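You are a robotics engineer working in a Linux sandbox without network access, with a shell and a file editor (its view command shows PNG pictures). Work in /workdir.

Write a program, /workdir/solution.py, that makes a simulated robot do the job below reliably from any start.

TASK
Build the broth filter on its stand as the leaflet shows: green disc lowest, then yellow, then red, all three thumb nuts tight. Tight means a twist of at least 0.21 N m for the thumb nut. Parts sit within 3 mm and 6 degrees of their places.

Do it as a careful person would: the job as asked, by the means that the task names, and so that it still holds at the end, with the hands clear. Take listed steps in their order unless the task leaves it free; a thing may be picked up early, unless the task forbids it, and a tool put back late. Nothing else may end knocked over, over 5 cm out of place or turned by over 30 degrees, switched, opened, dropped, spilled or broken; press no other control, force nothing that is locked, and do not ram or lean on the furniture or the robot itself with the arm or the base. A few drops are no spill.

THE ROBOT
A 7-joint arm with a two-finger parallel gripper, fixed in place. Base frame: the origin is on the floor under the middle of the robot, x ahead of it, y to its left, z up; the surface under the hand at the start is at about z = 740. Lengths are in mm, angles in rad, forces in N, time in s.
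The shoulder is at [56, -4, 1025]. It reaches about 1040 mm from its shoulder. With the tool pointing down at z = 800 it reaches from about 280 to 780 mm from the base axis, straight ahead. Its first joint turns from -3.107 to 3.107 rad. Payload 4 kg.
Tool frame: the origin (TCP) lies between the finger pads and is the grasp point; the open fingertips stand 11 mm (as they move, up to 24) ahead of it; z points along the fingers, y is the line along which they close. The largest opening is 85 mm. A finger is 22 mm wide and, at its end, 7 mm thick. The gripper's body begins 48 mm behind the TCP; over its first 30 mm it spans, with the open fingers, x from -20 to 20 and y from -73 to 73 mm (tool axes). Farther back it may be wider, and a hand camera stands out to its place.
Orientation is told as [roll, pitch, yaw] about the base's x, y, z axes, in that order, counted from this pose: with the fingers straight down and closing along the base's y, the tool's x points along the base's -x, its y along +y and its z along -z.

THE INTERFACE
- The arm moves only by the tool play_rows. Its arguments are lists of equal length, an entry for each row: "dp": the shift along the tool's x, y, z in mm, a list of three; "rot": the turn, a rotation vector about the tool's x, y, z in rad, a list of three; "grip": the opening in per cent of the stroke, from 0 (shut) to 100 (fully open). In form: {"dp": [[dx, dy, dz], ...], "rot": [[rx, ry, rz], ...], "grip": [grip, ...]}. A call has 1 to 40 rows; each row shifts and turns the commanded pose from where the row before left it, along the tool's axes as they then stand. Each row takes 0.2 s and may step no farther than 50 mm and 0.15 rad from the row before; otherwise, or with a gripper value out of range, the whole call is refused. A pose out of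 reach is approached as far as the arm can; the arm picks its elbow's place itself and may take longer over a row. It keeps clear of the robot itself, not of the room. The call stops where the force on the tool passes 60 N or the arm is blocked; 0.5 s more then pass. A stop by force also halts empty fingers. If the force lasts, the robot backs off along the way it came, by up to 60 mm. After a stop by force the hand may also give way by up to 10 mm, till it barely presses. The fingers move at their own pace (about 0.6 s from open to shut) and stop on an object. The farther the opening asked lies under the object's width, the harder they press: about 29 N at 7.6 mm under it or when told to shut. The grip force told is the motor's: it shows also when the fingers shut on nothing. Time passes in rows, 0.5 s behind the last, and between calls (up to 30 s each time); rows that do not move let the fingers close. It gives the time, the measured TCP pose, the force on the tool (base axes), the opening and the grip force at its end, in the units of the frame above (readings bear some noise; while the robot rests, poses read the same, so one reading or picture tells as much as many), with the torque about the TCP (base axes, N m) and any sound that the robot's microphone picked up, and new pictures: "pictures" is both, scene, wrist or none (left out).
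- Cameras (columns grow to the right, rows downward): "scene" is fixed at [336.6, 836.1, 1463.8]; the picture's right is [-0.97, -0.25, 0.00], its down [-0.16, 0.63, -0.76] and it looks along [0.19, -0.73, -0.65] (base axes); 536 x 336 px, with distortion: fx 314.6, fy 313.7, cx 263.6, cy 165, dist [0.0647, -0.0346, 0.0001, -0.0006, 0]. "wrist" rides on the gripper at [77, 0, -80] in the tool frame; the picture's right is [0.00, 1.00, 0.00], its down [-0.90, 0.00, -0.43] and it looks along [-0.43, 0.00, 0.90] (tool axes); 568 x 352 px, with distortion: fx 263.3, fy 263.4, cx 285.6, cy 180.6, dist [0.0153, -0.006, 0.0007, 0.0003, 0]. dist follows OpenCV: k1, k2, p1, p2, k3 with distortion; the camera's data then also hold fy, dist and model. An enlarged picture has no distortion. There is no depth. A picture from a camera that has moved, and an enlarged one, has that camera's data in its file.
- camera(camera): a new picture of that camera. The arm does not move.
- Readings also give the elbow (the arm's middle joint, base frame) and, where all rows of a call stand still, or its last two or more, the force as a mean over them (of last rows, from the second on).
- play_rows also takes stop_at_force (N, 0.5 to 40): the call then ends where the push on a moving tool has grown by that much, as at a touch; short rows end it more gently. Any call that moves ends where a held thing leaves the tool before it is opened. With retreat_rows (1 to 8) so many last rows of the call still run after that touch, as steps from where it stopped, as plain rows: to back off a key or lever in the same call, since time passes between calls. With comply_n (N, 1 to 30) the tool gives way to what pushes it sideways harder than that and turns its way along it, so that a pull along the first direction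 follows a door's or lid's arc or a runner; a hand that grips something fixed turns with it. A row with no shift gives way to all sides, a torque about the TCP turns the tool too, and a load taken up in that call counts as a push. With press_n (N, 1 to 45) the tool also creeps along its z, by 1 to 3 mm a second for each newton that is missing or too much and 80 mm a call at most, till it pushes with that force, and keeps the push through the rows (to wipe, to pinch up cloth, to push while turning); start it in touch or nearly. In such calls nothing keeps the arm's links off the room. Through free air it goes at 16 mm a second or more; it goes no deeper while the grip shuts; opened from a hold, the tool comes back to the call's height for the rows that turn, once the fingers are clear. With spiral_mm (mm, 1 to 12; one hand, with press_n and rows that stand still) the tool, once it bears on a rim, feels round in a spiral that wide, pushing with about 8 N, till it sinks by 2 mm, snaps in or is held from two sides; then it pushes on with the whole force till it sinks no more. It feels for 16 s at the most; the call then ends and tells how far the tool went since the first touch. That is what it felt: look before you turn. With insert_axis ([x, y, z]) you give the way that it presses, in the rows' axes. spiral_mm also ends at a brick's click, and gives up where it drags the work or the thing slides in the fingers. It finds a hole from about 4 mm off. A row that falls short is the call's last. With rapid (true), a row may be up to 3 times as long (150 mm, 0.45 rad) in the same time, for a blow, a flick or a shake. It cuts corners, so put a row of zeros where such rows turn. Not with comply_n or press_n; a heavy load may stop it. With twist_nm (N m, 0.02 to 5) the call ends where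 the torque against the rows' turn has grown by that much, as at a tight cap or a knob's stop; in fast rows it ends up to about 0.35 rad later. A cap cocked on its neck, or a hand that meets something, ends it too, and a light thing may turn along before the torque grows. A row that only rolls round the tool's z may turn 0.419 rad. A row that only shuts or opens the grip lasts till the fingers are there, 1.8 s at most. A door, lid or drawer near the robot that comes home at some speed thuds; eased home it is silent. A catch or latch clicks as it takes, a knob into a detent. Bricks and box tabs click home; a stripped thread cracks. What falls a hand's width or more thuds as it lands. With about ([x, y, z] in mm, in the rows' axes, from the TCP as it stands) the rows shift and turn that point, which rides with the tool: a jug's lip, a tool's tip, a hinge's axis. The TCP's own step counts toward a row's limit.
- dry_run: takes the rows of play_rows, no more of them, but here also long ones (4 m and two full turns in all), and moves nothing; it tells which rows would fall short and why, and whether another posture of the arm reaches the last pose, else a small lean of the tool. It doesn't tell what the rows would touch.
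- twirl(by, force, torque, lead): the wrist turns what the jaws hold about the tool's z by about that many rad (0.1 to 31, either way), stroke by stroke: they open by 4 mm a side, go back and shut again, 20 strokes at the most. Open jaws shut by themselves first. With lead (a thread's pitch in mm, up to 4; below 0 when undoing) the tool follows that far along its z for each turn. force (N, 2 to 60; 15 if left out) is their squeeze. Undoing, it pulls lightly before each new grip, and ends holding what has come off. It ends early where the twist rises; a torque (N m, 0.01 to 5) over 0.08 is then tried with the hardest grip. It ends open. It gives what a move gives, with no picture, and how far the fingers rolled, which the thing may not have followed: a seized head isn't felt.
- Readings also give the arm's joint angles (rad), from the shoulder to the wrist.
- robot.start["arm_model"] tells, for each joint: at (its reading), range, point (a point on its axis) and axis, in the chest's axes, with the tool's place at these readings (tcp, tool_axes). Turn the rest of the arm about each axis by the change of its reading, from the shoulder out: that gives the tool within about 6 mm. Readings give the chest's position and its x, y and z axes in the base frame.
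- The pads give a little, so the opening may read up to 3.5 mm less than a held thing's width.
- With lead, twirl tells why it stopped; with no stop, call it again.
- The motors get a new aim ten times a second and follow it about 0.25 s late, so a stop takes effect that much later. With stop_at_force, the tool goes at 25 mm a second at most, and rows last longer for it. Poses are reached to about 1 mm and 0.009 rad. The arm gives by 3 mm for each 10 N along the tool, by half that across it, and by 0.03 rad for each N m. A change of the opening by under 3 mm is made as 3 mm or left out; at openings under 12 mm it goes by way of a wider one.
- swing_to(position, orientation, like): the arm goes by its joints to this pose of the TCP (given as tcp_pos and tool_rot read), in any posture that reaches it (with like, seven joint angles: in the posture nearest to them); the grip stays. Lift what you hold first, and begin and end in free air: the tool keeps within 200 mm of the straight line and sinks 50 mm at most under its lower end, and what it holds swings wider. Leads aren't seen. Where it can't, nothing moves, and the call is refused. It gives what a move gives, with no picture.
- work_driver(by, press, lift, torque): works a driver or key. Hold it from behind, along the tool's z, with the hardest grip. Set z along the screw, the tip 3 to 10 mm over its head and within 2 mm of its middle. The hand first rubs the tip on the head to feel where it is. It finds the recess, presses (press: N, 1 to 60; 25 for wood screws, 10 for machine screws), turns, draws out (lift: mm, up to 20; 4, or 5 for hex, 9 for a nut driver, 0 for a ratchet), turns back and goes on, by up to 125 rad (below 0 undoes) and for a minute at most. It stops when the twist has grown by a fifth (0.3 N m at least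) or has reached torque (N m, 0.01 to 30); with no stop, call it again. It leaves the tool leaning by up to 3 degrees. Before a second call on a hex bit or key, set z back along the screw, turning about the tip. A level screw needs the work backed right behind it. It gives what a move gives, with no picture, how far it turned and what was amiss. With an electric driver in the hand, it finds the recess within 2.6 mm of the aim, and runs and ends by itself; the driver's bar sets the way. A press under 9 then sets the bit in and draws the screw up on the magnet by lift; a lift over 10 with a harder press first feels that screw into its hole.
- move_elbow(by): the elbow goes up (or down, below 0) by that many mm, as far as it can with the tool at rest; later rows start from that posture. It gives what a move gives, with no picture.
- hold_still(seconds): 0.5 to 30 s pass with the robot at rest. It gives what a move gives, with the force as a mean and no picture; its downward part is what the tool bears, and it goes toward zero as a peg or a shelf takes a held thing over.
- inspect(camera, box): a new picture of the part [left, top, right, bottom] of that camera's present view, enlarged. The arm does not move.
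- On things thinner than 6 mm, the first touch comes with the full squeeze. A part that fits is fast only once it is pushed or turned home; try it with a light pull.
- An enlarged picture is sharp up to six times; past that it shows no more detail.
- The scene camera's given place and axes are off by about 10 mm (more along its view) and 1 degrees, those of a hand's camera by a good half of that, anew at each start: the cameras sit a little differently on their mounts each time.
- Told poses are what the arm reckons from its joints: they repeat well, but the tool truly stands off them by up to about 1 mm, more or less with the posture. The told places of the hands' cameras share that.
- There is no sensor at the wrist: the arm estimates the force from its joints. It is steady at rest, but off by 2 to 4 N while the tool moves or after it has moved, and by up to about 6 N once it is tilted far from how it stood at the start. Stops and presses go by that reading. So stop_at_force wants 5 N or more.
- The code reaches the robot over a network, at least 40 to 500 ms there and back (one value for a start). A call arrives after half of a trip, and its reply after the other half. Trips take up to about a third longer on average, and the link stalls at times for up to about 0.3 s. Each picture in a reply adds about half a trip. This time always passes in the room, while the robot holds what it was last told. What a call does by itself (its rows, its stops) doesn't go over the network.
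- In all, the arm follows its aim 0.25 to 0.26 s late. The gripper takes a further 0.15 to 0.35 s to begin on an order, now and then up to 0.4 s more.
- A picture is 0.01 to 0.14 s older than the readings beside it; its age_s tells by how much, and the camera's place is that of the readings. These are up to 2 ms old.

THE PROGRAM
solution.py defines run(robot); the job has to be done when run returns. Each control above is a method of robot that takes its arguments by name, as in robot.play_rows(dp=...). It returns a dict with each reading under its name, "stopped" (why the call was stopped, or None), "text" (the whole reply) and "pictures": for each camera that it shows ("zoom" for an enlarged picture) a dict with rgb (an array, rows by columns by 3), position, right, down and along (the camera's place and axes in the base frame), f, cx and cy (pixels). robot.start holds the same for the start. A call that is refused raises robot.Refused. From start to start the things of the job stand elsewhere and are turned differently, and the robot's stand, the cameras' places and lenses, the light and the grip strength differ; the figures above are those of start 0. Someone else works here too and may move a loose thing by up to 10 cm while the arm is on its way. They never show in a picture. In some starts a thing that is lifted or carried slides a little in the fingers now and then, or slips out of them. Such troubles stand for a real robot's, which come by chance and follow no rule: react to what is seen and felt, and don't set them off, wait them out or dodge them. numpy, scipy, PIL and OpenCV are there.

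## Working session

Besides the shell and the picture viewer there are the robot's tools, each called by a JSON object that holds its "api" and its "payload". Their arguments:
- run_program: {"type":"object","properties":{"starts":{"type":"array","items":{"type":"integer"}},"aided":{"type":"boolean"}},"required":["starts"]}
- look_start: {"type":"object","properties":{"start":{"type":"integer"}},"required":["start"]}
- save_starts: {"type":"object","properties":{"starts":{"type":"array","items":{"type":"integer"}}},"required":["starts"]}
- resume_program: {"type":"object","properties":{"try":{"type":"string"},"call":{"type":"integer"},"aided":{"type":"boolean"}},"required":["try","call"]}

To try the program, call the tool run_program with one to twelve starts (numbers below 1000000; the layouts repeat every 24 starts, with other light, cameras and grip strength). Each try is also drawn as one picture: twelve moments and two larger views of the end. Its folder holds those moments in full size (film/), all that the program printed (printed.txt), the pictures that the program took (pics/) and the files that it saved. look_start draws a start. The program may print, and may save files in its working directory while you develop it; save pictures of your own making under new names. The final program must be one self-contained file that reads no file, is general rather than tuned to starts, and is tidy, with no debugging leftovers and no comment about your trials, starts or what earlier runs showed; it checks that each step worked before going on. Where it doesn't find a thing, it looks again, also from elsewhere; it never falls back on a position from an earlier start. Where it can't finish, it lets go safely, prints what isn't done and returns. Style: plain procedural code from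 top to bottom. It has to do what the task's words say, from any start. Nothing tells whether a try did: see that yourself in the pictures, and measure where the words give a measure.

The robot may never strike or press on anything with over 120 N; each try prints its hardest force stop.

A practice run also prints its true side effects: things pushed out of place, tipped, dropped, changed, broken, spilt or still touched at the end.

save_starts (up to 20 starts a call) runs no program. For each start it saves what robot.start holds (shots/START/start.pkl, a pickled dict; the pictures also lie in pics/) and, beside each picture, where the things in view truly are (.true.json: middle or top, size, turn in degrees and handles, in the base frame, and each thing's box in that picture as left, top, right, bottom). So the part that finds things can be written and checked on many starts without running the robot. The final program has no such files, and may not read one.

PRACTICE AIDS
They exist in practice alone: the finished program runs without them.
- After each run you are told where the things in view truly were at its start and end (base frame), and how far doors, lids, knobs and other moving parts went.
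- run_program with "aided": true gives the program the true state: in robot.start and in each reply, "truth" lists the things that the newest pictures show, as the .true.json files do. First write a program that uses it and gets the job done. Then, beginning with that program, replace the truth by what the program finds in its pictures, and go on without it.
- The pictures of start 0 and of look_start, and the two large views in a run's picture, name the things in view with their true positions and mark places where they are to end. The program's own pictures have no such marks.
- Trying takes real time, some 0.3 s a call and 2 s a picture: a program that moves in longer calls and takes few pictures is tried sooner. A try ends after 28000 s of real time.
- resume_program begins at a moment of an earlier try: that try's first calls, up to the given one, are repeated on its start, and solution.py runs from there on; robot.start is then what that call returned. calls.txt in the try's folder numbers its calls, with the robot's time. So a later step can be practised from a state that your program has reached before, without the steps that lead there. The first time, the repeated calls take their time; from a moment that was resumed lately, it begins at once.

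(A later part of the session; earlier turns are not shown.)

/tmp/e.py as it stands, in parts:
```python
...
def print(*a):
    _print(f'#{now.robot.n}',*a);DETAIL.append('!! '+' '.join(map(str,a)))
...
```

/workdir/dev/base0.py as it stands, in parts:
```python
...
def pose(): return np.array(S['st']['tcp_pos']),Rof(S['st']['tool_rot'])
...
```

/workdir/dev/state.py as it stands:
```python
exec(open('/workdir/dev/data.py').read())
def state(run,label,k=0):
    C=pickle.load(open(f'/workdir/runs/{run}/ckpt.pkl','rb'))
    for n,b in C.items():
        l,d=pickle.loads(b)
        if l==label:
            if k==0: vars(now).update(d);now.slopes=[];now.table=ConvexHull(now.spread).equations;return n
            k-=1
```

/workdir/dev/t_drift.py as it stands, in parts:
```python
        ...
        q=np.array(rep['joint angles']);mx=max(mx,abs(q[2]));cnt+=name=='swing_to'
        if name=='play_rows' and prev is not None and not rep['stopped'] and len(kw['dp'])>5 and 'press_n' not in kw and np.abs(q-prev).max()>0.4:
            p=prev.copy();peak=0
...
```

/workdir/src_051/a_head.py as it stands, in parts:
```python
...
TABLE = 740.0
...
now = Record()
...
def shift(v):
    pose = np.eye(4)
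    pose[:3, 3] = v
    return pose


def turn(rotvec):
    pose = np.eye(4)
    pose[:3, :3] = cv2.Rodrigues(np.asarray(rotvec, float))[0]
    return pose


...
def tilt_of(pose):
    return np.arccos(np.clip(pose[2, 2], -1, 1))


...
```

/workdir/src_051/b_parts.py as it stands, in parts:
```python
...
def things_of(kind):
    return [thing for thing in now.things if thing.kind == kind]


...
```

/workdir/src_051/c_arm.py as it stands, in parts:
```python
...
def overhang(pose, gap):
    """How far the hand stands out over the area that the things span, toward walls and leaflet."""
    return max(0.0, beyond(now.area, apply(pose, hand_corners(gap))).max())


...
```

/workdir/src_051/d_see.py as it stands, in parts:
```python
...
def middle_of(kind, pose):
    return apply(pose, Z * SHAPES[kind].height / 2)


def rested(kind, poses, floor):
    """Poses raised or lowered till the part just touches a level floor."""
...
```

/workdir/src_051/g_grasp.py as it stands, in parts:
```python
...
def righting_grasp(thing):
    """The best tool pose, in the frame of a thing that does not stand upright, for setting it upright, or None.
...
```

```bash
cd /workdir && cat src/f_look.py
```

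```text
# ---------------------------------------------------------------- looking round

FAN_STEP = np.radians(20)
LEAST_CERTAINTY = {"sleeve": 0.33, "beaker": 0.31, "funnel": 0.36}
BIG = ("red", "green", "yellow", "hopper", "funnel", "block", "stand", "ring", "beaker")


def azimuth_of(point):
    return np.arctan2(point[1] - now.shoulder[1], point[0] - now.shoulder[0])


def widen_area(things):
    """Adds things to the area that is known to be table, and to the one that is free of walls."""
    now.spread = np.vstack([now.spread] + [apply(t.pose, SHAPES[t.kind].cloud)[::3, :2] for t in things])
    base = circle(220, 0, 12)[:, :2] + now.shoulder[:2]
    now.table, now.area = ConvexHull(now.spread).equations, ConvexHull(np.vstack([now.spread, base])).equations


def overview_pose(azimuth):
    out = apply(turn(Z * azimuth), X * 430)
    return shift(now.shoulder * [1, 1, 0] + out + Z * (TABLE + 400)) @ hand_axes(azimuth, 0.54)


def outlooks(target, distances, count, lowest=0.0):
    """Safe tool poses from which the camera sees a point, from ways as different as may be."""
    points, options = obstacles(), []
    for distance in distances:
        for swivel in np.radians([0, 45, -45, 85, -85, 120, -120]):
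            for pitch in (0.44, 0.7, 0.15):
                axes = hand_axes(azimuth_of(target) + swivel, pitch)
                pose = shift(target - apply(axes @ CAMERA, [0, -0.1 * distance, distance])) @ axes
                q = posture(pose)
                if (q is not None and pose[2, 3] > lowest and overhang(pose, now.gap) < 30
                        and clearance(pose, now.gap, points, q, load_points()) > 35):
                    options.append(pose)
    chosen = options[:1]
    while chosen and len(chosen) < min(count, len(options)):
        chosen.append(max(options, key=lambda p: min(np.linalg.norm(turn_between(p, c)) for c in chosen)))
    return sorted(chosen, key=lambda p: posture(p)[6])


def landmarks(view):
    """Rough places of the things in a photo that are the easiest to see."""
    middle, found = point_under(view, view.centre, TABLE), []
    fine, coarse = chart_of([view], middle, 600, 3.0), chart_of([view], middle, 600, 6.0)
    for kind in ("red", "green", "yellow", "hopper", "funnel", "ring", "block"):
        chart, least = coarse if kind == "block" else fine, 1.18 if kind in ("ring", "block") else 0.5
        for score, pose in candidates(chart, kind, 0, least)[:6]:
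            pose = home_in([view], kind, pose, np.eye(4), [3, 3, 0, 0, 0, 0.03])[0]
            if 250 < np.linalg.norm(pose[:2, 3]) < 980 and certainty(view, kind, pose) > 0.33:
                found.append(loose(kind, pose, worth=score))
    return found


def sweep():
    """Photos from above, over as wide a fan as the things that they show, and wider while some are missing."""
    views, seen, visited, wanted = [], [], [], [round(azimuth_of(now.pose[:3, 3]) / FAN_STEP)]
    while wanted:
        visited.append(min(wanted, key=lambda k: abs(k * FAN_STEP - azimuth_of(now.pose[:3, 3]))))
        for _ in visits([overview_pose(visited[-1] * FAN_STEP)]):
            views.append(photo())
            seen += landmarks(views[-1])
        marks = []
        for kind in sorted({mark.kind for mark in seen}):
            marks += [mark for mark in best_of(seen, 45) if mark.kind == kind][:NEEDED.get(kind, 1)]
        steps = [azimuth_of(mark.pose[:3, 3]) / FAN_STEP for mark in marks] or [1]
        right = min(steps) - 0.4 - all(mark.kind != "block" for mark in marks)
        wanted = [k for k in range(-5, 6) if right < k < max(steps) + 0.4 + (len(marks) < 8) and k not in visited]
    return views, marks


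def align_camera(views, marks):
    """Corrects the camera's place on the hand so that all views agree on where some things are."""
    sightings, tops = [], [Z * (SHAPES[mark.kind].height - 9) for mark in marks]
    for (i, mark), view in product(enumerate(marks), views):
        if in_sight(view, apply(mark.pose, SHAPES[mark.kind].cloud)).mean() > 0.9:
            pose, quality = fit_standing([view], mark.kind, mark.pose, 14 if mark.kind == "rods" else 28)
            if quality > 0.35:
                sightings.append((i, view, project(view, apply(pose, tops[i]))))

    def errors(unknowns):
        now.mount = shift(unknowns[:3]) @ turn(unknowns[3:6] / 500)
        places = [apply(m.pose, top) + [*moved, 0] for m, top, moved in zip(marks, tops, unknowns[6:].reshape(-1, 2))]
        return np.concatenate([(project(view, places[i]) - pixel) * now.lens.focal / view.focal
                               for i, view, pixel in sightings] + [unknowns[:6] / [12, 12, 24, 12, 12, 12], unknowns / 99])

    errors(least_squares(errors, np.zeros(6 + 2 * len(marks)), loss="soft_l1", f_scale=0.4).x)
    now.doubt = 1.5


def take_stock(views, kinds, middle, reach, floor=0.0):
    """Adds the things of some kinds that are still missing and that the views show round a place."""
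    for kind in kinds:
        if missing(kind):
            chart = chart_of(views, middle, reach, 5.0 if kind in ("stand", "block") else 2.0)
            now.things += spot(chart, kind, now.things, missing(kind), floor)


def set_stand(pose):
    """Notes where the stand is, with all that sits on it."""
    now.stand.pose = pose
    for thing in now.things:
        if thing.seat is not None:
            thing.pose = pose @ thing.seat


def stand_views():
    return [look_at("stand", now.stand.pose, 8) for _ in visits(outlooks(apply(now.stand.pose, Z * 215), (270, 240, 320), 4))]


def study_stand(views):
    """Measures the stand in views from several sides, and with it the camera's place once more."""
    if not views:
        raise Trouble("the stand cannot be looked at")
    pose, _ = fit_standing(views, "stand", now.stand.pose, 20)
    for _ in range(3):
        pose, quality = fit(views, "stand", pose, [2, 2, 0, 0.001, 0.001, 0.02], None, [1, 1, 1] + [0.003] * 3)
    if quality < 0.25:
        raise Trouble("the stand could not be measured")
    set_stand(pose)


def look_at(kind, pose, margin):
    return close_up(apply(pose, SHAPES[kind].cloud), margin)


def missing(kind):
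    return NEEDED.get(kind, 1) - len(things_of(kind))


def proposals(view, kind):
    """Where a photo may show a missing part, likeliest first."""
    small = size_of(kind) < 30
    places = [point for score, point in strangers(view, kind) if score > (0.08 if small else 0.015)][:14 if small else 6]
    if kind in BIG:
        chart = chart_of([view], point_under(view, view.centre, TABLE), 400, 2.0)
        if kind in COLOURS:
            share = np.nan_to_num(band(chart, COLOURS[kind], 35, 0, 36))
            places = [pose[:3, 3] for _, pose in peaks_of(chart, share, 0 * share, 50, 0.12, 35)
                      if strayed_by(pose[:3, 3]) < 250][:3] + places
        places = [middle_of(kind, thing.pose) for thing in spot(chart, kind, now.things, 2)] + places
    return places


def sleeves_in(view):
    """The sleeves that a photo may show besides the known ones, standing or lying."""
    chart = chart_of([view], point_under(view, view.centre, TABLE), 400, 2.0)
    standing = [thing for floor in (BLOCK_TOP, 0.0) for thing in spot(chart, "sleeve", now.things, 2, floor)]
    finds = best_of(standing, 14) + [loose("sleeve", pose) for pose in lying_sleeves(view)[:3]]
    return [thing for thing in finds if not is_known("sleeve", thing.pose, now.things + now.mirages)]


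def parts_in(view, kinds, places):
    """The missing parts of some kinds that a photo shows, lying anyhow, each checked in an enlarged picture."""
    now.table_tone, finds = np.median(np.log(view.rgb[::4, ::4].reshape(-1, 3) + 6.0), axis=0), []
    for point in list(places) + proposals(view, kinds[0]):
        wanted = [kind for kind in kinds if missing(kind) > sum(thing.kind == kind for thing in finds)]
        if wanted and not any(np.linalg.norm(middle_of(t.kind, t.pose) - point) < 1.5 * size_of(t.kind) for t in finds):
            reach = 6 + 0.6 * size_of(wanted[0])
            zoom = close_up(point[None], reach + size_of(wanted[0]) + 6)
            matches = [(kind, *match(zoom, kind, point, reach)) for kind in wanted]
            matches = [m for m in matches if m[2] > LEAST_CERTAINTY.get(m[0], 0.43) and has_its_colour(view, m[0], m[1])
                       and not is_known(m[0], m[1], now.things + now.mirages + finds)]
            if matches:
                finds.append(loose(*max(matches, key=lambda m: m[2])[:2]))
    return finds


def confirm(thing):
    """Looks at a find from a second side. Tells whether it shows there as well."""
    if thing.kind == "sleeve" and tilt_of(thing.pose) > 1:
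        return any(is_known("sleeve", pose, [thing], 22) and abs(pose[:3, 2] @ thing.pose[:3, 2]) > 0.95
                   for pose in lying_sleeves(photo()))
    kind, view = thing.kind, tinted(look_at(thing.kind, thing.pose, 14), thing.kind)
    tilting = 0 if abs(thing.pose[2, 2]) > 0.9999 else 0.06
    pose = best_shift(view, kind, thing.pose, 8)
    pose = home_in([view], kind, pose, np.eye(4), [1, 1, 0, tilting, tilting, 0.02 + tilting])[0]
    thing.pose = between(thing.pose, pose, [0.5])[0]
    return certainty(view, kind, pose) > LEAST_CERTAINTY.get(kind, 0.43)


def search(kinds, places):
    """Adds the missing things of some kinds that are seen from here and then again from other sides."""
    finds, seen = sleeves_in(photo()) if kinds == ("sleeve",) else parts_in(photo(), kinds, places), []
    if not finds:
        return
    middle = np.mean([thing.pose[:3, 3] for thing in finds], axis=0)
    others = sorted(outlooks(middle, (400, 460, 340), 4, TABLE + 200), key=lambda other: 20 * np.linalg.norm(
        turn_between(now.pose, other)) - min(apart(other @ CAMERA, now.pose @ CAMERA), 220))
    for _ in visits(others[:2]):
        shown = [confirm(thing) for thing in finds]
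        seen, finds = seen + list(compress(finds, shown)), list(compress(finds, np.logical_not(shown)))
        if all(sum(other.kind == t.kind for other in seen) >= missing(t.kind) for t in finds):
            break
    for thing in seen:
        if missing(thing.kind) and not is_known(thing.kind, thing.pose, now.things):
            now.things.append(thing)
            if (tilt_of(thing.pose) < 0.01 and thing.kind not in BIG) or study(thing):
                widen_area([thing])
            else:
                dismiss(thing)


def study(thing):
    """Measures a thing that lies anyhow in close views from several sides. Tells whether it is there."""
    kind, middle = thing.kind, middle_of(thing.kind, thing.pose)
    views = [tinted(close_up(middle[None], size_of(kind) + 20), kind) for _ in visits(outlooks(middle, (230, 280, 340), 3))]
    if not views:
        return True
    guesses = [thing.pose] + [match(view, kind, middle, 12)[0] for view in views]
    for spreads in ([4, 4, 4, 0.1, 0.1, 0.1], [1.5, 1.5, 1.5, 0.05, 0.05, 0.05]):
        fits = sorted((home_in(views, kind, guess, np.eye(4), spreads) for guess in guesses), key=lambda one: -one[1])
        guesses = [pose for pose, _ in fits[:2]] + [flipped(kind, fits[0][0])] * (kind not in SYMMETRIC)
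    pose, score = fit(views, kind, guesses[0], [1, 1, 1, 0.03, 0.03, 0.03])[0], fits[0][1]
    level = [home_in(views, kind, levelled(kind, guess), np.eye(4), [3, 3, 0, 0, 0, 0.08], floor)
             for guess in guesses + [thing.pose] for floor in floors_at(middle_of(kind, pose), 7)]
    pose, _ = max([(pose, score - 0.04)] + level, key=lambda one: one[1])
    thing.pose = flipped(kind, pose) if kind in SYMMETRIC and pose[2, 2] < -0.01 else pose
    return (np.mean([certainty(view, kind, pose) for view in views]) > (0.38 if size_of(kind) < 30 else 0.255)
            and rested(kind, pose, TABLE)[2, 3] < pose[2, 3] + 6)


def is_known(kind, pose, things, within=14):
    middle = middle_of(kind, pose)
    return any(np.linalg.norm(middle - middle_of(t.kind, t.pose)) < within for t in things if t.kind in NEEDED)


def hunt(kinds, sides):
    """Looks for missing parts round where one was last seen, and then from so many sides at all other places."""
    kind = kinds[0]
    near = now.last_seen.get(kind, (things_of("block") + [now.stand])[0].pose[:3, 3])
    grid = np.stack(np.meshgrid(np.arange(-700, 900, 200.0), np.arange(-800, 900, 200.0), [TABLE]), -1).reshape(-1, 3)
    grid = grid[cKDTree(now.spread).query(grid[:, :2])[0] < 120]
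    targets = [near] + sorted(grid, key=lambda point: np.linalg.norm(point - near)) * (sides > 0)
    tops = [middle_of(t.kind, t.pose)[2] + SHAPES[t.kind].height / 2 for t in now.things
            if t.seat is not None and apart(t.pose, now.stand.pose) < 20]
    places = [now.stand.pose[:3, 3] * [1, 1, 0] + Z * (max(tops) - 3)] if tops and kind in BIG else []
    before = len(now.things)
    for number, target in enumerate(targets):
        on_stand = places if number == 0 and apart(shift(near), now.stand.pose) < 130 else []
        for _ in visits(outlooks(target, (400, 460, 340), sides if number else 3, TABLE + 200)):
            search(kinds, on_stand)
            if not any(missing(kind) for kind in kinds):
                break
        if len(now.things) > before:
            return True
    return False


def find_stand():
    """Measures the stand anew, and looks for it round its place if it has been moved."""
    try:
        return study_stand(stand_views())
    except Trouble:
        views = [photo() for _ in visits(outlooks(now.stand.pose[:3, 3], (520, 480), 3, TABLE + 340))]
    for view in views:
        view.covers = []
    for found in spot(chart_of(views, now.stand.pose[:3, 3], 300, 5.0), "stand", [], 1):
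        set_stand(found.pose)
    study_stand(stand_views())


def survey():
    """Finds the things on the table and calibrates the hand's camera on them."""
    move(shift(Z * max(0, TABLE + 400 - now.pose[2, 3])) @ now.pose)
    now.things, now.mount, now.doubt = [], np.eye(4), 10.0
    swing(overview_pose(round(azimuth_of(now.pose[:3, 3]) / FAN_STEP) * FAN_STEP))
    views, marks = sweep()
    if len(marks) < 4:
        raise Trouble("the parts were not found")
    widen_area(marks)
    middle = np.mean([mark.pose[:3, 3] for mark in marks], axis=0)
    views += [photo() for _ in visits(outlooks(middle, (480, 440), 3, TABLE + 320))]
    align_camera(views, [mark for mark in marks if mark.kind in SYMMETRIC])
    take_stock(views, BIG, middle, 660)
    widen_area(now.things)
    if not things_of("stand"):
        raise Trouble("the stand was not found")
    now.stand = things_of("stand")[0]
    near = stand_views()
    align_camera(views + near, [t for t in now.things if t.kind in SYMMETRIC] + [loose("rods", now.stand.pose)])
    study_stand(near)
    for block in things_of("block"):
        near = [photo() for _ in visits(outlooks(block.pose[:3, 3], (400, 460), 3, TABLE + 200))]
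        take_stock(near or views, ["sleeve"], block.pose[:3, 3], 130, BLOCK_TOP)
    for kinds in [(kind,) for kind in BIG + ("sleeve",) if kind in GRIPS] + [("washer", "nut")]:
        while any(missing(kind) for kind in kinds) and hunt(kinds, 1):
            pass
```

```bash
cd /workdir && sed -n '150,396p' src/e_find.py; grep -n "^==\|study beaker" runs/051_start70/detail.txt | tail -22 | cut -c1-150
```

```text
    elif kind == "beaker":
        inside = mean("light", 82, 20, 27)
        signs = [rim(chart, floor + 82, 29.5) / 0.45, (mean("light", 82, 29, 33) - inside) / 0.12,
                 mean("grey", 82, 0, 36) / 0.6, (inside + 1.4) / 0.4]
    elif kind == "sleeve":
        top = mean("light", 85, 6, 8.5)
        signs = [(top - mean("light", 85, 0, 3)) / 0.6, (top + 0.9) / 0.4]
    elif kind == "stand":
        signs, heading = oblong(chart, "plate", floor + PLATE_TOP, 160, 180)
        signs = [signs / 0.4]
    else:
        signs, heading = oblong(chart, "wood", floor + BLOCK_TOP, *BLOCK)
        signs = [signs / 0.4]
    signs = np.nan_to_num(signs, nan=0)
    return np.minimum(signs.min(0), 1.3) * (0.8 + 0.1 * np.clip(signs[0], 0, 4)), heading


def peaks_of(chart, score, heading, spacing, least, floor):
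    """The highest places of a map, best first, as (score, pose)."""
    size, score = 2 * int(spacing / chart.step) + 1, score.astype(np.float32)
    peaks = np.nonzero((score >= cv2.dilate(score, np.ones((size, size), np.uint8))) & (score > least))
    found = [(score[at], shift([*chart.places[at], TABLE + floor]) @ turn(Z * heading[at])) for at in zip(*peaks)]
    return sorted(found, key=lambda one: -one[0])


def candidates(chart, kind, floor=0.0, least=0.5):
    """The likeliest places of a kind of part, best first, as (likeness, pose)."""
    score, heading = likeness(chart, kind, floor)
    chart.laid = {}
    return peaks_of(chart, score, heading, 18 if kind == "sleeve" else 50, least, floor)


def best_views(views, kind, pose, count):
    """Those views that show most of a part, nearest first."""
    cloud = apply(pose, SHAPES[kind].cloud)
    worth = [in_sight(view, cloud).mean() ** 3 * view.focal[0] / np.linalg.norm(eye_of(view)[:3, 3] - pose[:3, 3])
             for view in views]
    return [views[i] for i in np.argsort(worth)[::-1][:count] if worth[i] > 0.3 * max(worth)]


def fit_standing(views, kind, pose, reach):
    """The pose of a part that stands upright within reach of a pose, and how well its edges fit."""
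    spin = 0.1 if kind in ("funnel", "hopper", "stand", "block") else 0
    if kind != "stand" or reach < 8:
        pose = best_shift(views[0], kind, pose, reach)
    for blur in (2.5, 1.0) if spin else ():
        trials = np.array([pose @ shift([x * blur, y * blur, 0]) @ turn(Z * a * blur / 70)
                           for x in range(-4, 5) for y in range(-4, 5) for a in range(-4, 5)])
        pose = trials[sum(edge_scores(view, kind, pose, trials, 0.7 * blur) for view in views).argmax()]
    return fit(views, kind, pose, [3, 3, 0, 0, 0, spin])


def is_taken(pose, radius, others):
    """Whether a round part at a pose would lie within one of some other things."""
    for other in others:
        local = apply(inverse(other.pose), pose[:3, 3])
        if other.kind == "peg":
            inside = False
        elif other.kind == "block":
            inside = np.all(np.abs(local[:2]) < np.array(BLOCK) / 2 + radius * 0.3) and local[2] < BLOCK_TOP / 2
        else:
            part = SHAPES[other.kind]
            inside = (np.linalg.norm(part.cloud[:, :2] - local[:2], axis=1).min() < 0.75 * radius
                      or any(np.linalg.norm((local - b.at)[:2]) < b.outline[:, 0].max() for b in part.bodies))
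        if inside:
            return True
    return False


def spot(chart, kind, known, count, floor=0.0):
    """Up to count upright things of a kind that a chart shows besides the known ones, on the table or the block."""
    block, found = [thing for thing in known if thing.kind == "block"], []
    for score, pose in candidates(chart, kind, floor):
        if (not 250 < np.linalg.norm(pose[:2, 3]) < 980 or is_taken(pose, 9 if kind == "sleeve" else 30, known)
                or (floor and not is_taken(shift(-Z * floor) @ pose, 0, block))):
            continue
        for guess in [pose @ turn(Z * half) @ shift(-X * 15) for half in (0, np.pi)] if kind == "stand" else [pose]:
            views = best_views(chart.views, kind, guess, 3)
            guess, quality = fit_standing(views, kind, guess, 2 * chart.step + 2)
            if kind == "stand":
                trials = np.array([shift([x, y, 0]) @ guess for x in range(-6, 7, 2) for y in range(-6, 7, 2)])
                quality = np.mean([edge_scores(view, "rods", guess, trials, 1).max() for view in views]) + quality / 4
            found.append(loose(kind, guess, worth=score * quality))
        if len(found) >= count + 4:
            break
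    return best_of([thing for thing in found if thing.worth > 0.33], 14)[:count]


def best_of(things, spacing):
    """Some finds, best first, without those that a better one stands in the way of."""
    chosen = []
    for thing in sorted(things, key=lambda thing: -thing.worth):
        if not is_taken(thing.pose, spacing, chosen):
            chosen.append(thing)
    return chosen


# ---------------------------------------------------------------- finding things that lie anyhow

TILTS = {"sleeve": (0, 90), "beaker": (0, 90, 180), "nut": (0, 30, 60, 90, 120, 150, 180),
         "hopper": (0, 20, 100, 160, 180), "funnel": (0, 20, 100, 160, 180)}


def size_of(kind):
    return np.hypot(SHAPES[kind].radius, SHAPES[kind].height / 2)


def flipped(kind, pose):
    """The pose of a part that lies in the same place the other way up."""
    return pose @ shift(Z * SHAPES[kind].height) @ turn(X * np.pi)


def levelled(kind, pose):
    """A pose turned about the part's middle till its axis is upright or level, whichever is nearer."""
    middle, excess = middle_of(kind, pose), tilt_of(pose) - np.round(tilt_of(pose) / (np.pi / 2)) * np.pi / 2
    return shift(middle) @ turn(unit(np.cross(pose[:3, 2], Z)) * excess) @ shift(-middle) @ pose


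def point_under(view, pixel, height):
    eye = eye_of(view)
    ray = eye[:3, :3] @ np.r_[(pixel - view.centre) / view.focal, 1]
    return eye[:3, 3] + ray * (height - eye[2, 3]) / min(ray[2], -0.05)


def floors_at(point, within=24):
    """The heights of the level tops that a thing may rest on, with its middle within so many mm of a point."""
    if point[2] > TABLE + 70:
        return [point[2]]
    floors = [TABLE]
    for thing in things_of("block") + things_of("stand"):
        local = apply(inverse(thing.pose), point)[:2]
        if thing.kind == "block":
            top, outside = BLOCK_TOP, (np.abs(local) - np.array(BLOCK) / 2).max()
        else:
            top, outside = PLATE_TOP, (np.abs(local - PLATE_CORNERS.mean(0)[:2]) - [80, 90]).max()
        floors = floors * int(outside > -within) + [TABLE + top] * int(outside < within / 2)
    return floors


def rests_on(floor, kind, pose):
    """Whether a part at a pose has its middle over the level top at a height, and not within a higher one."""
    return floor > TABLE + 70 or floor in floors_at(middle_of(kind, pose) * [1, 1, 0], 7)


def unexplained(view, but=None):
    """Where a photo shows neither a finger nor a known thing, but for one kind of them."""
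    free = layers_of(view)[1]
    for thing in now.things:
        for body in SHAPES[thing.kind].bodies if thing.kind != but else ():
            rims = np.vstack([body.at + circle(radius + 2, height, 16) for radius, height in body.outline])
            pixels = np.clip(project(view, apply(thing.pose, rims)), -4000, 4000).astype(np.int32)
            cv2.fillConvexPoly(free, cv2.convexHull(pixels), 0)
    return free


def strayed_by(point):
    """How far a point lies outside the area that the things span; endless where the arm cannot take a thing."""
    if not 240 < np.linalg.norm(point[:2]) < 1000:
        return np.inf
    return max(0.0, beyond(now.area, point))


def lying_sleeves(view):
    """Rough poses of sleeves that a photo may show lying, likeliest first."""
    chart = chart_of([view], point_under(view, view.centre, TABLE), 420, 2.0)
    chart.layers = [(chart.layers[0][0], unexplained(view))]
    found = peaks_of(chart, *bar(chart, 12), 30, 0.5, 12)
    return [pose @ turn(Y * np.pi / 2) @ shift(-Z * SHAPES["sleeve"].height / 2) for _, pose in found
            if strayed_by(pose[:3, 3]) < 250]


def strangers(view, kind):
    """Places where a photo shows something of a part's size that no known thing accounts for, with a score."""
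    du, dv = slopes_of(view, 1)
    strength = (du ** 2 + dv ** 2).sum(-1)
    weight = cv2.erode(unexplained(view), np.ones((3, 3))) / (strength + max(0.04, 40 * np.median(strength)))
    middle = point_under(view, view.centre, TABLE)
    sigma = 0.5 * size_of(kind) * view.focal[0] / np.linalg.norm(middle - eye_of(view)[:3, 3])
    uu, uv, vv = (cv2.GaussianBlur((a * b).sum(-1) * weight, (0, 0), sigma) for a, b in ((du, du), (du, dv), (dv, dv)))
    corner = (uu + vv) / 2 - np.hypot((uu - vv) / 2, uv)
    peaks = (corner >= cv2.dilate(corner, np.ones((2 * int(1.5 * sigma) + 1,) * 2))) & (corner > 0.02)
    alone = corner - 0.9 * cv2.GaussianBlur(corner, (0, 0), 4 * sigma)
    found = []
    for at in zip(*np.nonzero(peaks)):
        point = point_under(view, np.array(at[::-1], float), TABLE + 0.4 * size_of(kind))
        if strayed_by(point) < 250:
            found.append((alone[at] * (1 - strayed_by(point) / 500), point))
    return sorted(found, key=lambda one: -one[0])


def colour_at(view, points):
    """The name of the colour that a picture shows at some points, or None, and how much lighter than the table it is."""
    points = points[in_sight(view, points)]
    if len(points) < 12:
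        return None, 0.0
    tone = np.median(sample(np.log(view.rgb.astype(np.float32) + 6), project(view, points)), axis=0) - now.table_tone
    return min(HUES, key=lambda name: np.linalg.norm(tone[:2] - tone[1:] - HUES[name])), tone.mean()


def has_its_colour(view, kind, pose):
    """Whether a picture shows a part's colour where it would lie."""
    radius, low, high = {"washer": (8, 2, 6), "nut": (10, 7, 14), "ring": (39, 4, 14), "hopper": (35, 10, 40),
                         "funnel": (33, 5, 20), "beaker": (25, 20, 70), "sleeve": (6, 10, 75)}.get(kind, (34, 6, 20))
    colour, light = colour_at(view, apply(pose, np.vstack([circle(radius, height, 24) for height in (low, high)])))
    if kind in COLOURS:
        return colour == COLOURS[kind]
    low, high = {"washer": (-0.25, 9), "funnel": (-0.25, 9), "nut": (-9, 0.15), "ring": (-9, -0.3)}.get(kind, (-9, 9))
    return colour in ("grey", "wood") and low < light < high


def tinted(view, kind):
    """A view that also knows where it shows a part's colour (1), where another (-1), and where it cannot tell (0)."""
    if kind not in EARED or view.tint is not None:
        return view
    tone = np.log(cv2.GaussianBlur(view.rgb.astype(np.float32), (0, 0), 1.0) + 6)
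    hues, own = tone[..., :2] - tone[..., 1:], np.array(HUES["blue"] if kind == "hopper" else CREAM)
    share = (hues - np.median(hues[::4, ::4], axis=(0, 1))) @ own / (own @ own)
    shown = np.clip(5 * np.minimum(share, 2.6 - share) - 1.5, -1, 1).astype(np.float32)
    tint = cv2.dilate(np.where(shown > 0, shown, shown * unexplained(view, kind)), np.ones((3, 3)))
    return Record(**{**vars(view), "tint": np.pad(tint[1:-1, 1:-1], 1)})


def match(view, kind, point, reach):
    """The attitude and place at which a part fits a picture best round a point, and how certain that is."""
    size, guesses, view = size_of(kind), [], tinted(view, kind)
    ticks = np.linspace(-reach, reach, 11)
    shifts = np.array([shift([x, y, 0]) for x in ticks for y in ticks])
    for floor in floors_at(point):
        place = point_under(view, project(view, point), floor + 0.4 * size) if point[2] > floor else point
        for tilt in np.radians(TILTS.get(kind, (0, 30, 60, 90))):
            count = max(1, round((24 if kind in EARED else 16 if size > 30 else 12) * np.sin(tilt)))
            spins = [0] if kind not in EARED else range(0, 120, 12) if count == 1 else (0, 60) if count < 20 else [60]
            for heading, spin in product(np.arange(count) * 2 * np.pi / count, np.radians(spins)):
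                pose = turn(Z * heading) @ turn(Y * tilt) @ turn(Z * spin)
                pose = rested(kind, shift(place - middle_of(kind, pose)) @ pose, floor)
                scores = likelihoods([view], kind, pose, shifts @ pose, max(0.13 * reach, 0.09 * size))
                guesses.append((scores.max(), count == 1, shifts[scores.argmax()] @ pose, floor))
    guesses.sort(key=lambda guess: -guess[0])
    best = (-1, None, 0)
    for _, level, pose, floor in guesses[:5] + [guess for guess in guesses[5:] if guess[1]][:3]:
        lean = 0 if level else 0.08 if kind in EARED else 0.16
        spreads = [min(0.17 * size, 9)] * 2 + [0, lean, lean, 0.16 * (kind in EARED or not level)]
        pose, score = home_in([view], kind, pose, np.eye(4), spreads, floor)
        sure = certainty(view, kind, pose)
        score = (score + sure) / 2 + 0.06 * level + 0.06 * (pose[2, 2] > 0) - 0.25 * (not rests_on(floor, kind, pose))
        best = max(best, (score, pose, sure), key=lambda one: one[0])
    return flipped(kind, best[1]) if kind in SYMMETRIC and best[1][2, 2] < 0 else best[1], best[2]
853:   study beaker [668.9, 476.6, 772.0] tilt 90 True true [([668.0, 478.0, 772.0], [729.0, 815.0], 90)]
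861:   study beaker [668.9, 476.7, 772.0] tilt 90 True true [([668.0, 478.0, 772.0], [729.0, 815.0], 90)]
886:   study beaker [682.0, 478.0, 772.0] tilt 90 True true [([682.0, 479.0, 772.0], [727.0, 817.0], 90)]
887:== 3 call 756 t 1723.5
895:   study beaker [682.1, 477.9, 772.0] tilt 90 True true [([682.0, 479.0, 772.0], [727.0, 817.0], 90)]
918:   study beaker [693.3, 476.6, 770.4] tilt 91 True true [([693.0, 478.0, 771.0], [734.0, 809.0], 90)]
926:   study beaker [693.7, 476.0, 770.0] tilt 91 True true [([693.0, 478.0, 771.0], [734.0, 809.0], 90)]
954:   study beaker [703.5, 473.8, 772.0] tilt 90 True true [([703.0, 475.0, 772.0], [734.0, 810.0], 90)]
962:   study beaker [703.6, 473.8, 772.0] tilt 90 True true [([703.0, 475.0, 772.0], [734.0, 810.0], 90)]
995:   study beaker [715.6, 471.1, 772.0] tilt 90 True true [([715.0, 472.0, 772.0], [727.0, 817.0], 90)]
1003:   study beaker [715.7, 471.0, 772.0] tilt 90 True true [([715.0, 472.0, 772.0], [727.0, 817.0], 90)]
1025:   study beaker [729.1, 468.5, 772.0] tilt 90 True true [([729.0, 469.0, 772.0], [728.0, 816.0], 90)]
1033:   study beaker [729.1, 468.5, 772.0] tilt 90 True true [([729.0, 469.0, 772.0], [728.0, 816.0], 90)]
1054:   study beaker [745.3, 461.7, 770.7] tilt 91 True true [([745.0, 463.0, 772.0], [739.0, 804.0], 91)]
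1062:   study beaker [745.5, 461.6, 770.5] tilt 91 True true [([745.0, 463.0, 772.0], [739.0, 804.0], 91)]
1086:   study beaker [758.0, 455.9, 772.0] tilt 90 True true [([758.0, 457.0, 772.0], [730.0, 814.0], 90)]
1087:== 3 call 958 t 2261.9
1095:   study beaker [758.3, 455.9, 770.6] tilt 90 True true [([758.0, 457.0, 772.0], [730.0, 814.0], 90)]
1115:   study beaker [774.0, 456.2, 770.4] tilt 92 True true [([773.0, 458.0, 772.0], [726.0, 817.0], 90)]
1123:   study beaker [773.9, 456.5, 770.4] tilt 91 True true [([773.0, 458.0, 772.0], [726.0, 817.0], 90)]
1167:   study beaker [787.0, 464.3, 770.1] tilt 91 True true [([786.0, 466.0, 771.0], [734.0, 809.0], 90)]
1175:   study beaker [786.8, 464.4, 770.1] tilt 91 True true [([786.0, 466.0, 771.0], [734.0, 809.0], 90)]
```

```bash
cd /workdir && grep -n "^==\|study beaker\|conf beaker \[6[0-2]" runs/051_start70/detail.txt | sed -n 4,22p | cut -c1-150; cat > dev/t_lyb.py <<'E'
exec(open('/workdir/dev/state.py').read())
state('051_start70',3)
b=things_of('beaker')[0];now.gap=82
import time
def lying(x,y,h):
    p=turn(Z*np.radians(h))@turn(Y*np.pi/2);return rested('beaker',shift(np.array([x,y,770])-middle_of('beaker',p))@p,TABLE)
for x,y in((607,520),(560,470),(652,485),(715,472)):
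  for h in range(33,393,45):
    b.pose=lying(x,y,h);b.tried=[];t=time.time()
    g,hold=righting_grasp(b)
    if g is None: print(x,y,h,None,end=' | ');continue
    tool=b.pose@g;print(x,y,h,'slant %.2f lean %.2f oh %d'%(np.pi-tilt_of(tool),np.arccos(-tool[:3,2]@b.pose[:3,2]),overhang(tool,73)),end=' | ')
  print()
E
python dev/t_lyb.py; python dev/pics.py 3 1 051_start70:144 :146 :148 :150 :152 :155 2>&1 | tail -3
```

```text
235:== 3 call 130 t 326.6
299:== 3 call 177 t 424.6
367:   study beaker [294.6, 238.3, 781.0] tilt 180 True true [([607.0, 520.0, 772.0], [739.0, 805.0], 90)]
372:   study beaker [288.5, 236.2, 776.0] tilt 173 False true [([607.0, 520.0, 772.0], [739.0, 805.0], 90)]
416:== 3 call 289 t 681.9
544:   study beaker [870.1, 145.9, 755.5] tilt 89 False true [([607.0, 520.0, 772.0], [739.0, 805.0], 90)]
598:== 3 call 468 t 1009.4
667:   conf beaker [607.0, 518.0, 773.0] tilt 90 True
670:   study beaker [607.6, 518.7, 772.0] tilt 90 True true [([607.0, 520.0, 772.0], [739.0, 805.0], 90)]
677:   study beaker [607.5, 518.6, 772.0] tilt 90 True true [([607.0, 520.0, 772.0], [739.0, 805.0], 90)]
691:   conf beaker [618.0, 511.0, 774.0] tilt 89 True
700:   study beaker [619.0, 510.7, 772.0] tilt 90 True true [([619.0, 512.0, 772.0], [732.0, 812.0], 90)]
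709:   study beaker [619.1, 510.6, 772.0] tilt 90 True true [([619.0, 512.0, 772.0], [732.0, 812.0], 90)]
740:   conf beaker [622.0, 497.0, 773.0] tilt 91 True
748:   study beaker [622.2, 497.1, 772.0] tilt 90 True true [([622.0, 498.0, 772.0], [729.0, 815.0], 90)]
758:   study beaker [622.2, 497.2, 772.0] tilt 90 True true [([622.0, 498.0, 772.0], [729.0, 815.0], 90)]
791:   study beaker [636.9, 488.2, 772.0] tilt 90 True true [([636.0, 490.0, 772.0], [728.0, 816.0], 90)]
799:   study beaker [636.9, 488.2, 772.0] tilt 90 True true [([636.0, 490.0, 772.0], [728.0, 816.0], 90)]
822:   study beaker [652.5, 483.4, 772.0] tilt 90 True true [([652.0, 485.0, 772.0], [740.0, 804.0], 90)]
607 520 33 slant 0.45 lean 2.02 oh 93 | 607 520 78 slant 0.45 lean 2.02 oh 104 | 607 520 123 None | 607 520 168 slant 1.05 lean 0.52 oh 103 | 607 520 213 slant 0.45 lean 1.12 oh 61 | 607 520 258 slant 0.75 lean 0.82 oh 70 | 607 520 303 None | 607 520 348 slant 0.45 lean 2.02 oh 119 | 
560 470 33 slant 0.45 lean 2.02 oh 35 | 560 470 78 slant 0.15 lean 1.72 oh 50 | 560 470 123 slant 0.00 lean 1.57 oh 61 | 560 470 168 slant 0.90 lean 0.67 oh 40 | 560 470 213 slant 0.30 lean 1.27 oh 33 | 560 470 258 slant 0.30 lean 1.27 oh 37 | 560 470 303 slant 0.90 lean 0.67 oh 53 | 560 470 348 slant 0.00 lean 1.57 oh 62 | 
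652 485 33 slant 0.45 lean 2.02 oh 127 | 652 485 78 slant 0.60 lean 2.17 oh 120 | 652 485 123 None | 652 485 168 slant 1.05 lean 0.52 oh 91 | 652 485 213 slant 0.45 lean 1.12 oh 89 | 652 485 258 slant 0.75 lean 0.82 oh 88 | 652 485 303 None | 652 485 348 slant 0.60 lean 2.17 oh 121 | 
715 472 33 slant 0.60 lean 2.17 oh 154 | 715 472 78 slant 0.60 lean 2.17 oh 165 | 715 472 123 None | 715 472 168 slant 1.05 lean 0.52 oh 133 | 715 472 213 slant 0.45 lean 1.12 oh 134 | 715 472 258 slant 1.05 lean 0.52 oh 133 | 715 472 303 None | 715 472 348 slant 0.60 lean 2.17 oh 166 | 
```

```bash
cd /workdir && sed -n '667,760p' runs/051_start70/detail.txt | grep -v "fit#" | sed -e 's/play_rows//' -e 's/the commanded pose is now the measured one//' | cut -c1-170 | head -64
```

```text
   conf beaker [607.0, 518.0, 773.0] tilt 90 True
   #535 t1138.7  n3  p[603.6, 391.3, 982.3] F[-1.3, 1.5, -0.5] g20.9 q3=-0.396 
   study beaker [607.6, 518.7, 772.0] tilt 90 True true [([607.0, 520.0, 772.0], [739.0, 805.0], 90)]
   #537 t1146.2  n22  p[519.4, 522.0, 877.6] F[2.7, -0.8, 2.7] g20.9 q3=0.627 
   #539 t1149.8 swing_to n0  p[519.7, 521.7, 878.1] F[2.4, 1.0, -0.1] g20.9 q3=0.023 
   #540 t1152.8  n10  p[565.8, 478.8, 897.5] F[-0.5, 1.3, 1.2] g20.9 q3=-0.517 
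   #542 t1156.1 swing_to n0  p[566.0, 479.2, 897.3] F[1.3, 0.2, 0.4] g20.9 q3=-0.01 
   #543 t1158.9  n10  p[605.7, 430.5, 878.3] F[-2.2, 1.1, -0.1] g20.9 q3=-0.695 
   study beaker [607.5, 518.6, 772.0] tilt 90 True true [([607.0, 520.0, 772.0], [739.0, 805.0], 90)]
   #545 t1168.8  n10  p[591.2, 474.8, 914.4] F[-0.1, -0.2, -0.1] g0.0 q3=-0.707 
   #546 t1171.6 swing_to n0  p[591.0, 475.0, 914.9] F[-0.1, 2.2, -1.4] g0.0 q3=-0.035 
   #547 t1174.8  n12  p[609.2, 519.4, 868.8] F[2.0, 1.0, -0.3] g0.0 q3=0.024 
   #548 t1175.8  n1  p[609.8, 519.9, 843.9] F[1.0, -0.6, 2.6] g0.0 q3=0.021 
   #549 t1177.6  n5 {'stop_at_force': 7} p[610.5, 520.0, 828.6] F[1.5, -0.7, 6.1] g0.0 q3=0.019 
   #550 t1180.8  n12 {'press_n': 8, 'insert_axis': [0.25224540863437805, -0.0, 0.9676632956885755]} p[639.2, 522.4, 825.7] F[0.4, 2.0, 4.5] g0.0 q3=0.009 
   #551 t1182.2  n3  p[639.4, 520.2, 861.0] F[1.1, 1.8, 0.1] g0.0 q3=0.005 
   #552 t1189.3  n31  p[455.7, 550.1, 1002.2] F[2.6, 0.7, 2.4] g0.0 q3=1.012 
   #557 t1198.0 swing_to n0  p[455.8, 550.0, 1003.4] F[2.4, -1.1, 1.3] g0.0 q3=0.017 
   #558 t1202.3  n17  p[597.7, 398.6, 1037.8] F[-1.2, 0.4, -1.2] g0.0 q3=-1.007 
   conf beaker [618.0, 511.0, 774.0] tilt 89 True
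   #560 t1206.5 swing_to n0  p[597.7, 398.6, 1038.3] F[-2.0, 1.5, -0.7] g0.0 q3=-0.017 
   #561 t1211.3  n20  p[530.6, 514.3, 879.7] F[1.9, -0.2, 3.2] g0.0 q3=0.923 
   #563 t1216.0 swing_to n0  p[530.5, 514.3, 880.2] F[1.7, -2.5, 2.0] g0.0 q3=0.024 
   #564 t1218.8  n10  p[575.5, 471.6, 899.2] F[0.5, -0.3, 0.1] g0.0 q3=-0.515 
   #566 t1220.4  n1  p[576.0, 471.2, 919.7] F[0.6, 0.6, -0.8] g0.0 q3=-0.532 
   #567 t1223.3 swing_to n0  p[575.6, 471.1, 920.7] F[0.3, 0.1, -0.2] g0.0 q3=-0.005 
   #568 t1225.9  n9  p[614.7, 422.6, 879.5] F[-0.5, 0.6, 0.8] g0.0 q3=-0.682 
   study beaker [619.0, 510.7, 772.0] tilt 90 True true [([619.0, 512.0, 772.0], [732.0, 812.0], 90)]
   #570 t1233.5  n5  p[614.9, 423.2, 1011.0] F[-1.7, 1.2, -1.7] g0.0 q3=-0.681 
   #571 t1236.3 swing_to n0  p[614.9, 422.8, 1010.8] F[0.2, 0.6, -0.5] g0.0 q3=0.024 
   #572 t1241.3  n20  p[531.5, 514.7, 877.4] F[1.0, 1.2, 2.1] g0.0 q3=0.969 
   #574 t1246.1 swing_to n0  p[530.9, 514.2, 877.5] F[2.4, -0.3, 2.7] g0.0 q3=0.031 
   #575 t1249.0  n10  p[575.9, 471.9, 897.4] F[0.8, 1.0, 0.2] g0.0 q3=-0.517 
   #577 t1252.4 swing_to n0  p[575.7, 471.7, 897.3] F[0.5, 0.5, -0.5] g0.0 q3=-0.01 
   #578 t1255.2  n10  p[615.9, 423.0, 877.8] F[-0.9, 0.6, -0.8] g0.0 q3=-0.691 
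   study beaker [619.1, 510.6, 772.0] tilt 90 True true [([619.0, 512.0, 772.0], [732.0, 812.0], 90)]
   #580 t1264.6  n7  p[603.1, 456.3, 918.5] F[-0.8, 0.5, -0.9] g0.0 q3=-0.707 
   #581 t1267.6 swing_to n0  p[603.8, 456.0, 918.7] F[-1.3, -0.3, -2.1] g0.0 q3=-0.045 
   #582 t1271.4  n15  p[620.8, 512.1, 869.4] F[0.3, 0.4, 0.5] g0.0 q3=0.063 
   #583 t1272.6  n1  p[621.3, 511.1, 841.8] F[0.5, 0.7, 0.7] g0.0 q3=0.058 
   #584 t1274.4  n5 {'stop_at_force': 7} p[621.7, 511.3, 827.5] F[0.5, -0.7, 4.3] g0.0 q3=0.056 
   #585 t1277.6  n12 {'press_n': 8, 'insert_axis': [0.25030957884256927, -0.0038726530762801387, 0.9681581055270914]} p[651.2, 513.3, 823.0] F[0.0, 1.4, 5.2] g0.0 q3=0.04
   #586 t1279.0  n3  p[651.0, 511.6, 858.0] F[1.3, 0.3, -0.3] g0.0 q3=0.044 
   #587 t1286.0  n31  p[466.9, 546.1, 1003.3] F[1.4, 0.2, 0.8] g0.0 q3=1.03 
   #595 t1298.8 swing_to n0  p[467.1, 546.0, 1004.6] F[0.5, -1.7, 2.2] g0.0 q3=0.017 
   #596 t1301.4  n8  p[562.0, 492.6, 1035.9] F[0.2, 0.9, 1.3] g0.0 q3=-0.457 
   #601 t1308.1 swing_to n0  p[562.4, 492.7, 1035.8] F[-0.1, 0.5, -1.5] g0.0 q3=-0.007 
   #602 t1310.5  n8  p[696.4, 248.3, 1034.9] F[0.1, 1.9, 1.0] g0.0 q3=-0.485 
   conf beaker [772.0, 398.0, 787.0] tilt 64 False
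   #604 t1313.1 swing_to n0  p[696.4, 248.7, 1034.5] F[0.6, 0.4, -0.5] g0.0 q3=-0.031 
   #605 t1315.0  n4  p[715.0, 320.1, 1062.9] F[-0.8, 1.2, -1.0] g0.0 q3=0.113 
   conf beaker [772.0, 395.0, 787.0] tilt 63 False
   #607 t1317.3  n5  p[613.6, 396.4, 1005.4] F[-0.4, 2.6, -0.9] g0.0 q3=-0.119 
   #611 t1325.6  n19  p[497.6, 479.0, 1039.8] F[2.6, -0.9, 1.3] g0.0 q3=0.918 
   conf beaker [622.0, 497.0, 773.0] tilt 91 True
   #613 t1329.5 swing_to n0  p[498.0, 478.8, 1039.5] F[2.1, -0.2, 1.8] g0.0 q3=0.014 
   #614 t1331.3  n5  p[534.7, 502.0, 878.6] F[0.3, -0.1, 2.4] g0.0 q3=0.087 
   #616 t1334.7  n10  p[578.5, 458.5, 897.4] F[1.0, 2.0, 1.3] g0.0 q3=-0.501 
   #618 t1337.5  n3  p[578.4, 458.5, 958.0] F[0.8, 0.8, -1.0] g0.0 q3=-0.545 
   #619 t1340.1 swing_to n0  p[578.6, 458.4, 958.1] F[-0.3, 0.2, 0.5] g0.0 q3=-0.012 
   #620 t1343.7  n10  p[617.0, 408.3, 878.6] F[-0.8, 1.0, -1.4] g0.0 q3=-0.653 
   study beaker [622.2, 497.1, 772.0] tilt 90 True true [([622.0, 498.0, 772.0], [729.0, 815.0], 90)]
   #622 t1351.4  n5  p[616.3, 408.9, 1015.5] F[-1.4, 1.4, -2.5] g0.0 q3=-0.648 
   #623 t1354.1 swing_to n0  p[616.6, 408.4, 1015.9] F[-2.4, 1.6, -1.3] g0.0 q3=0.026 
```

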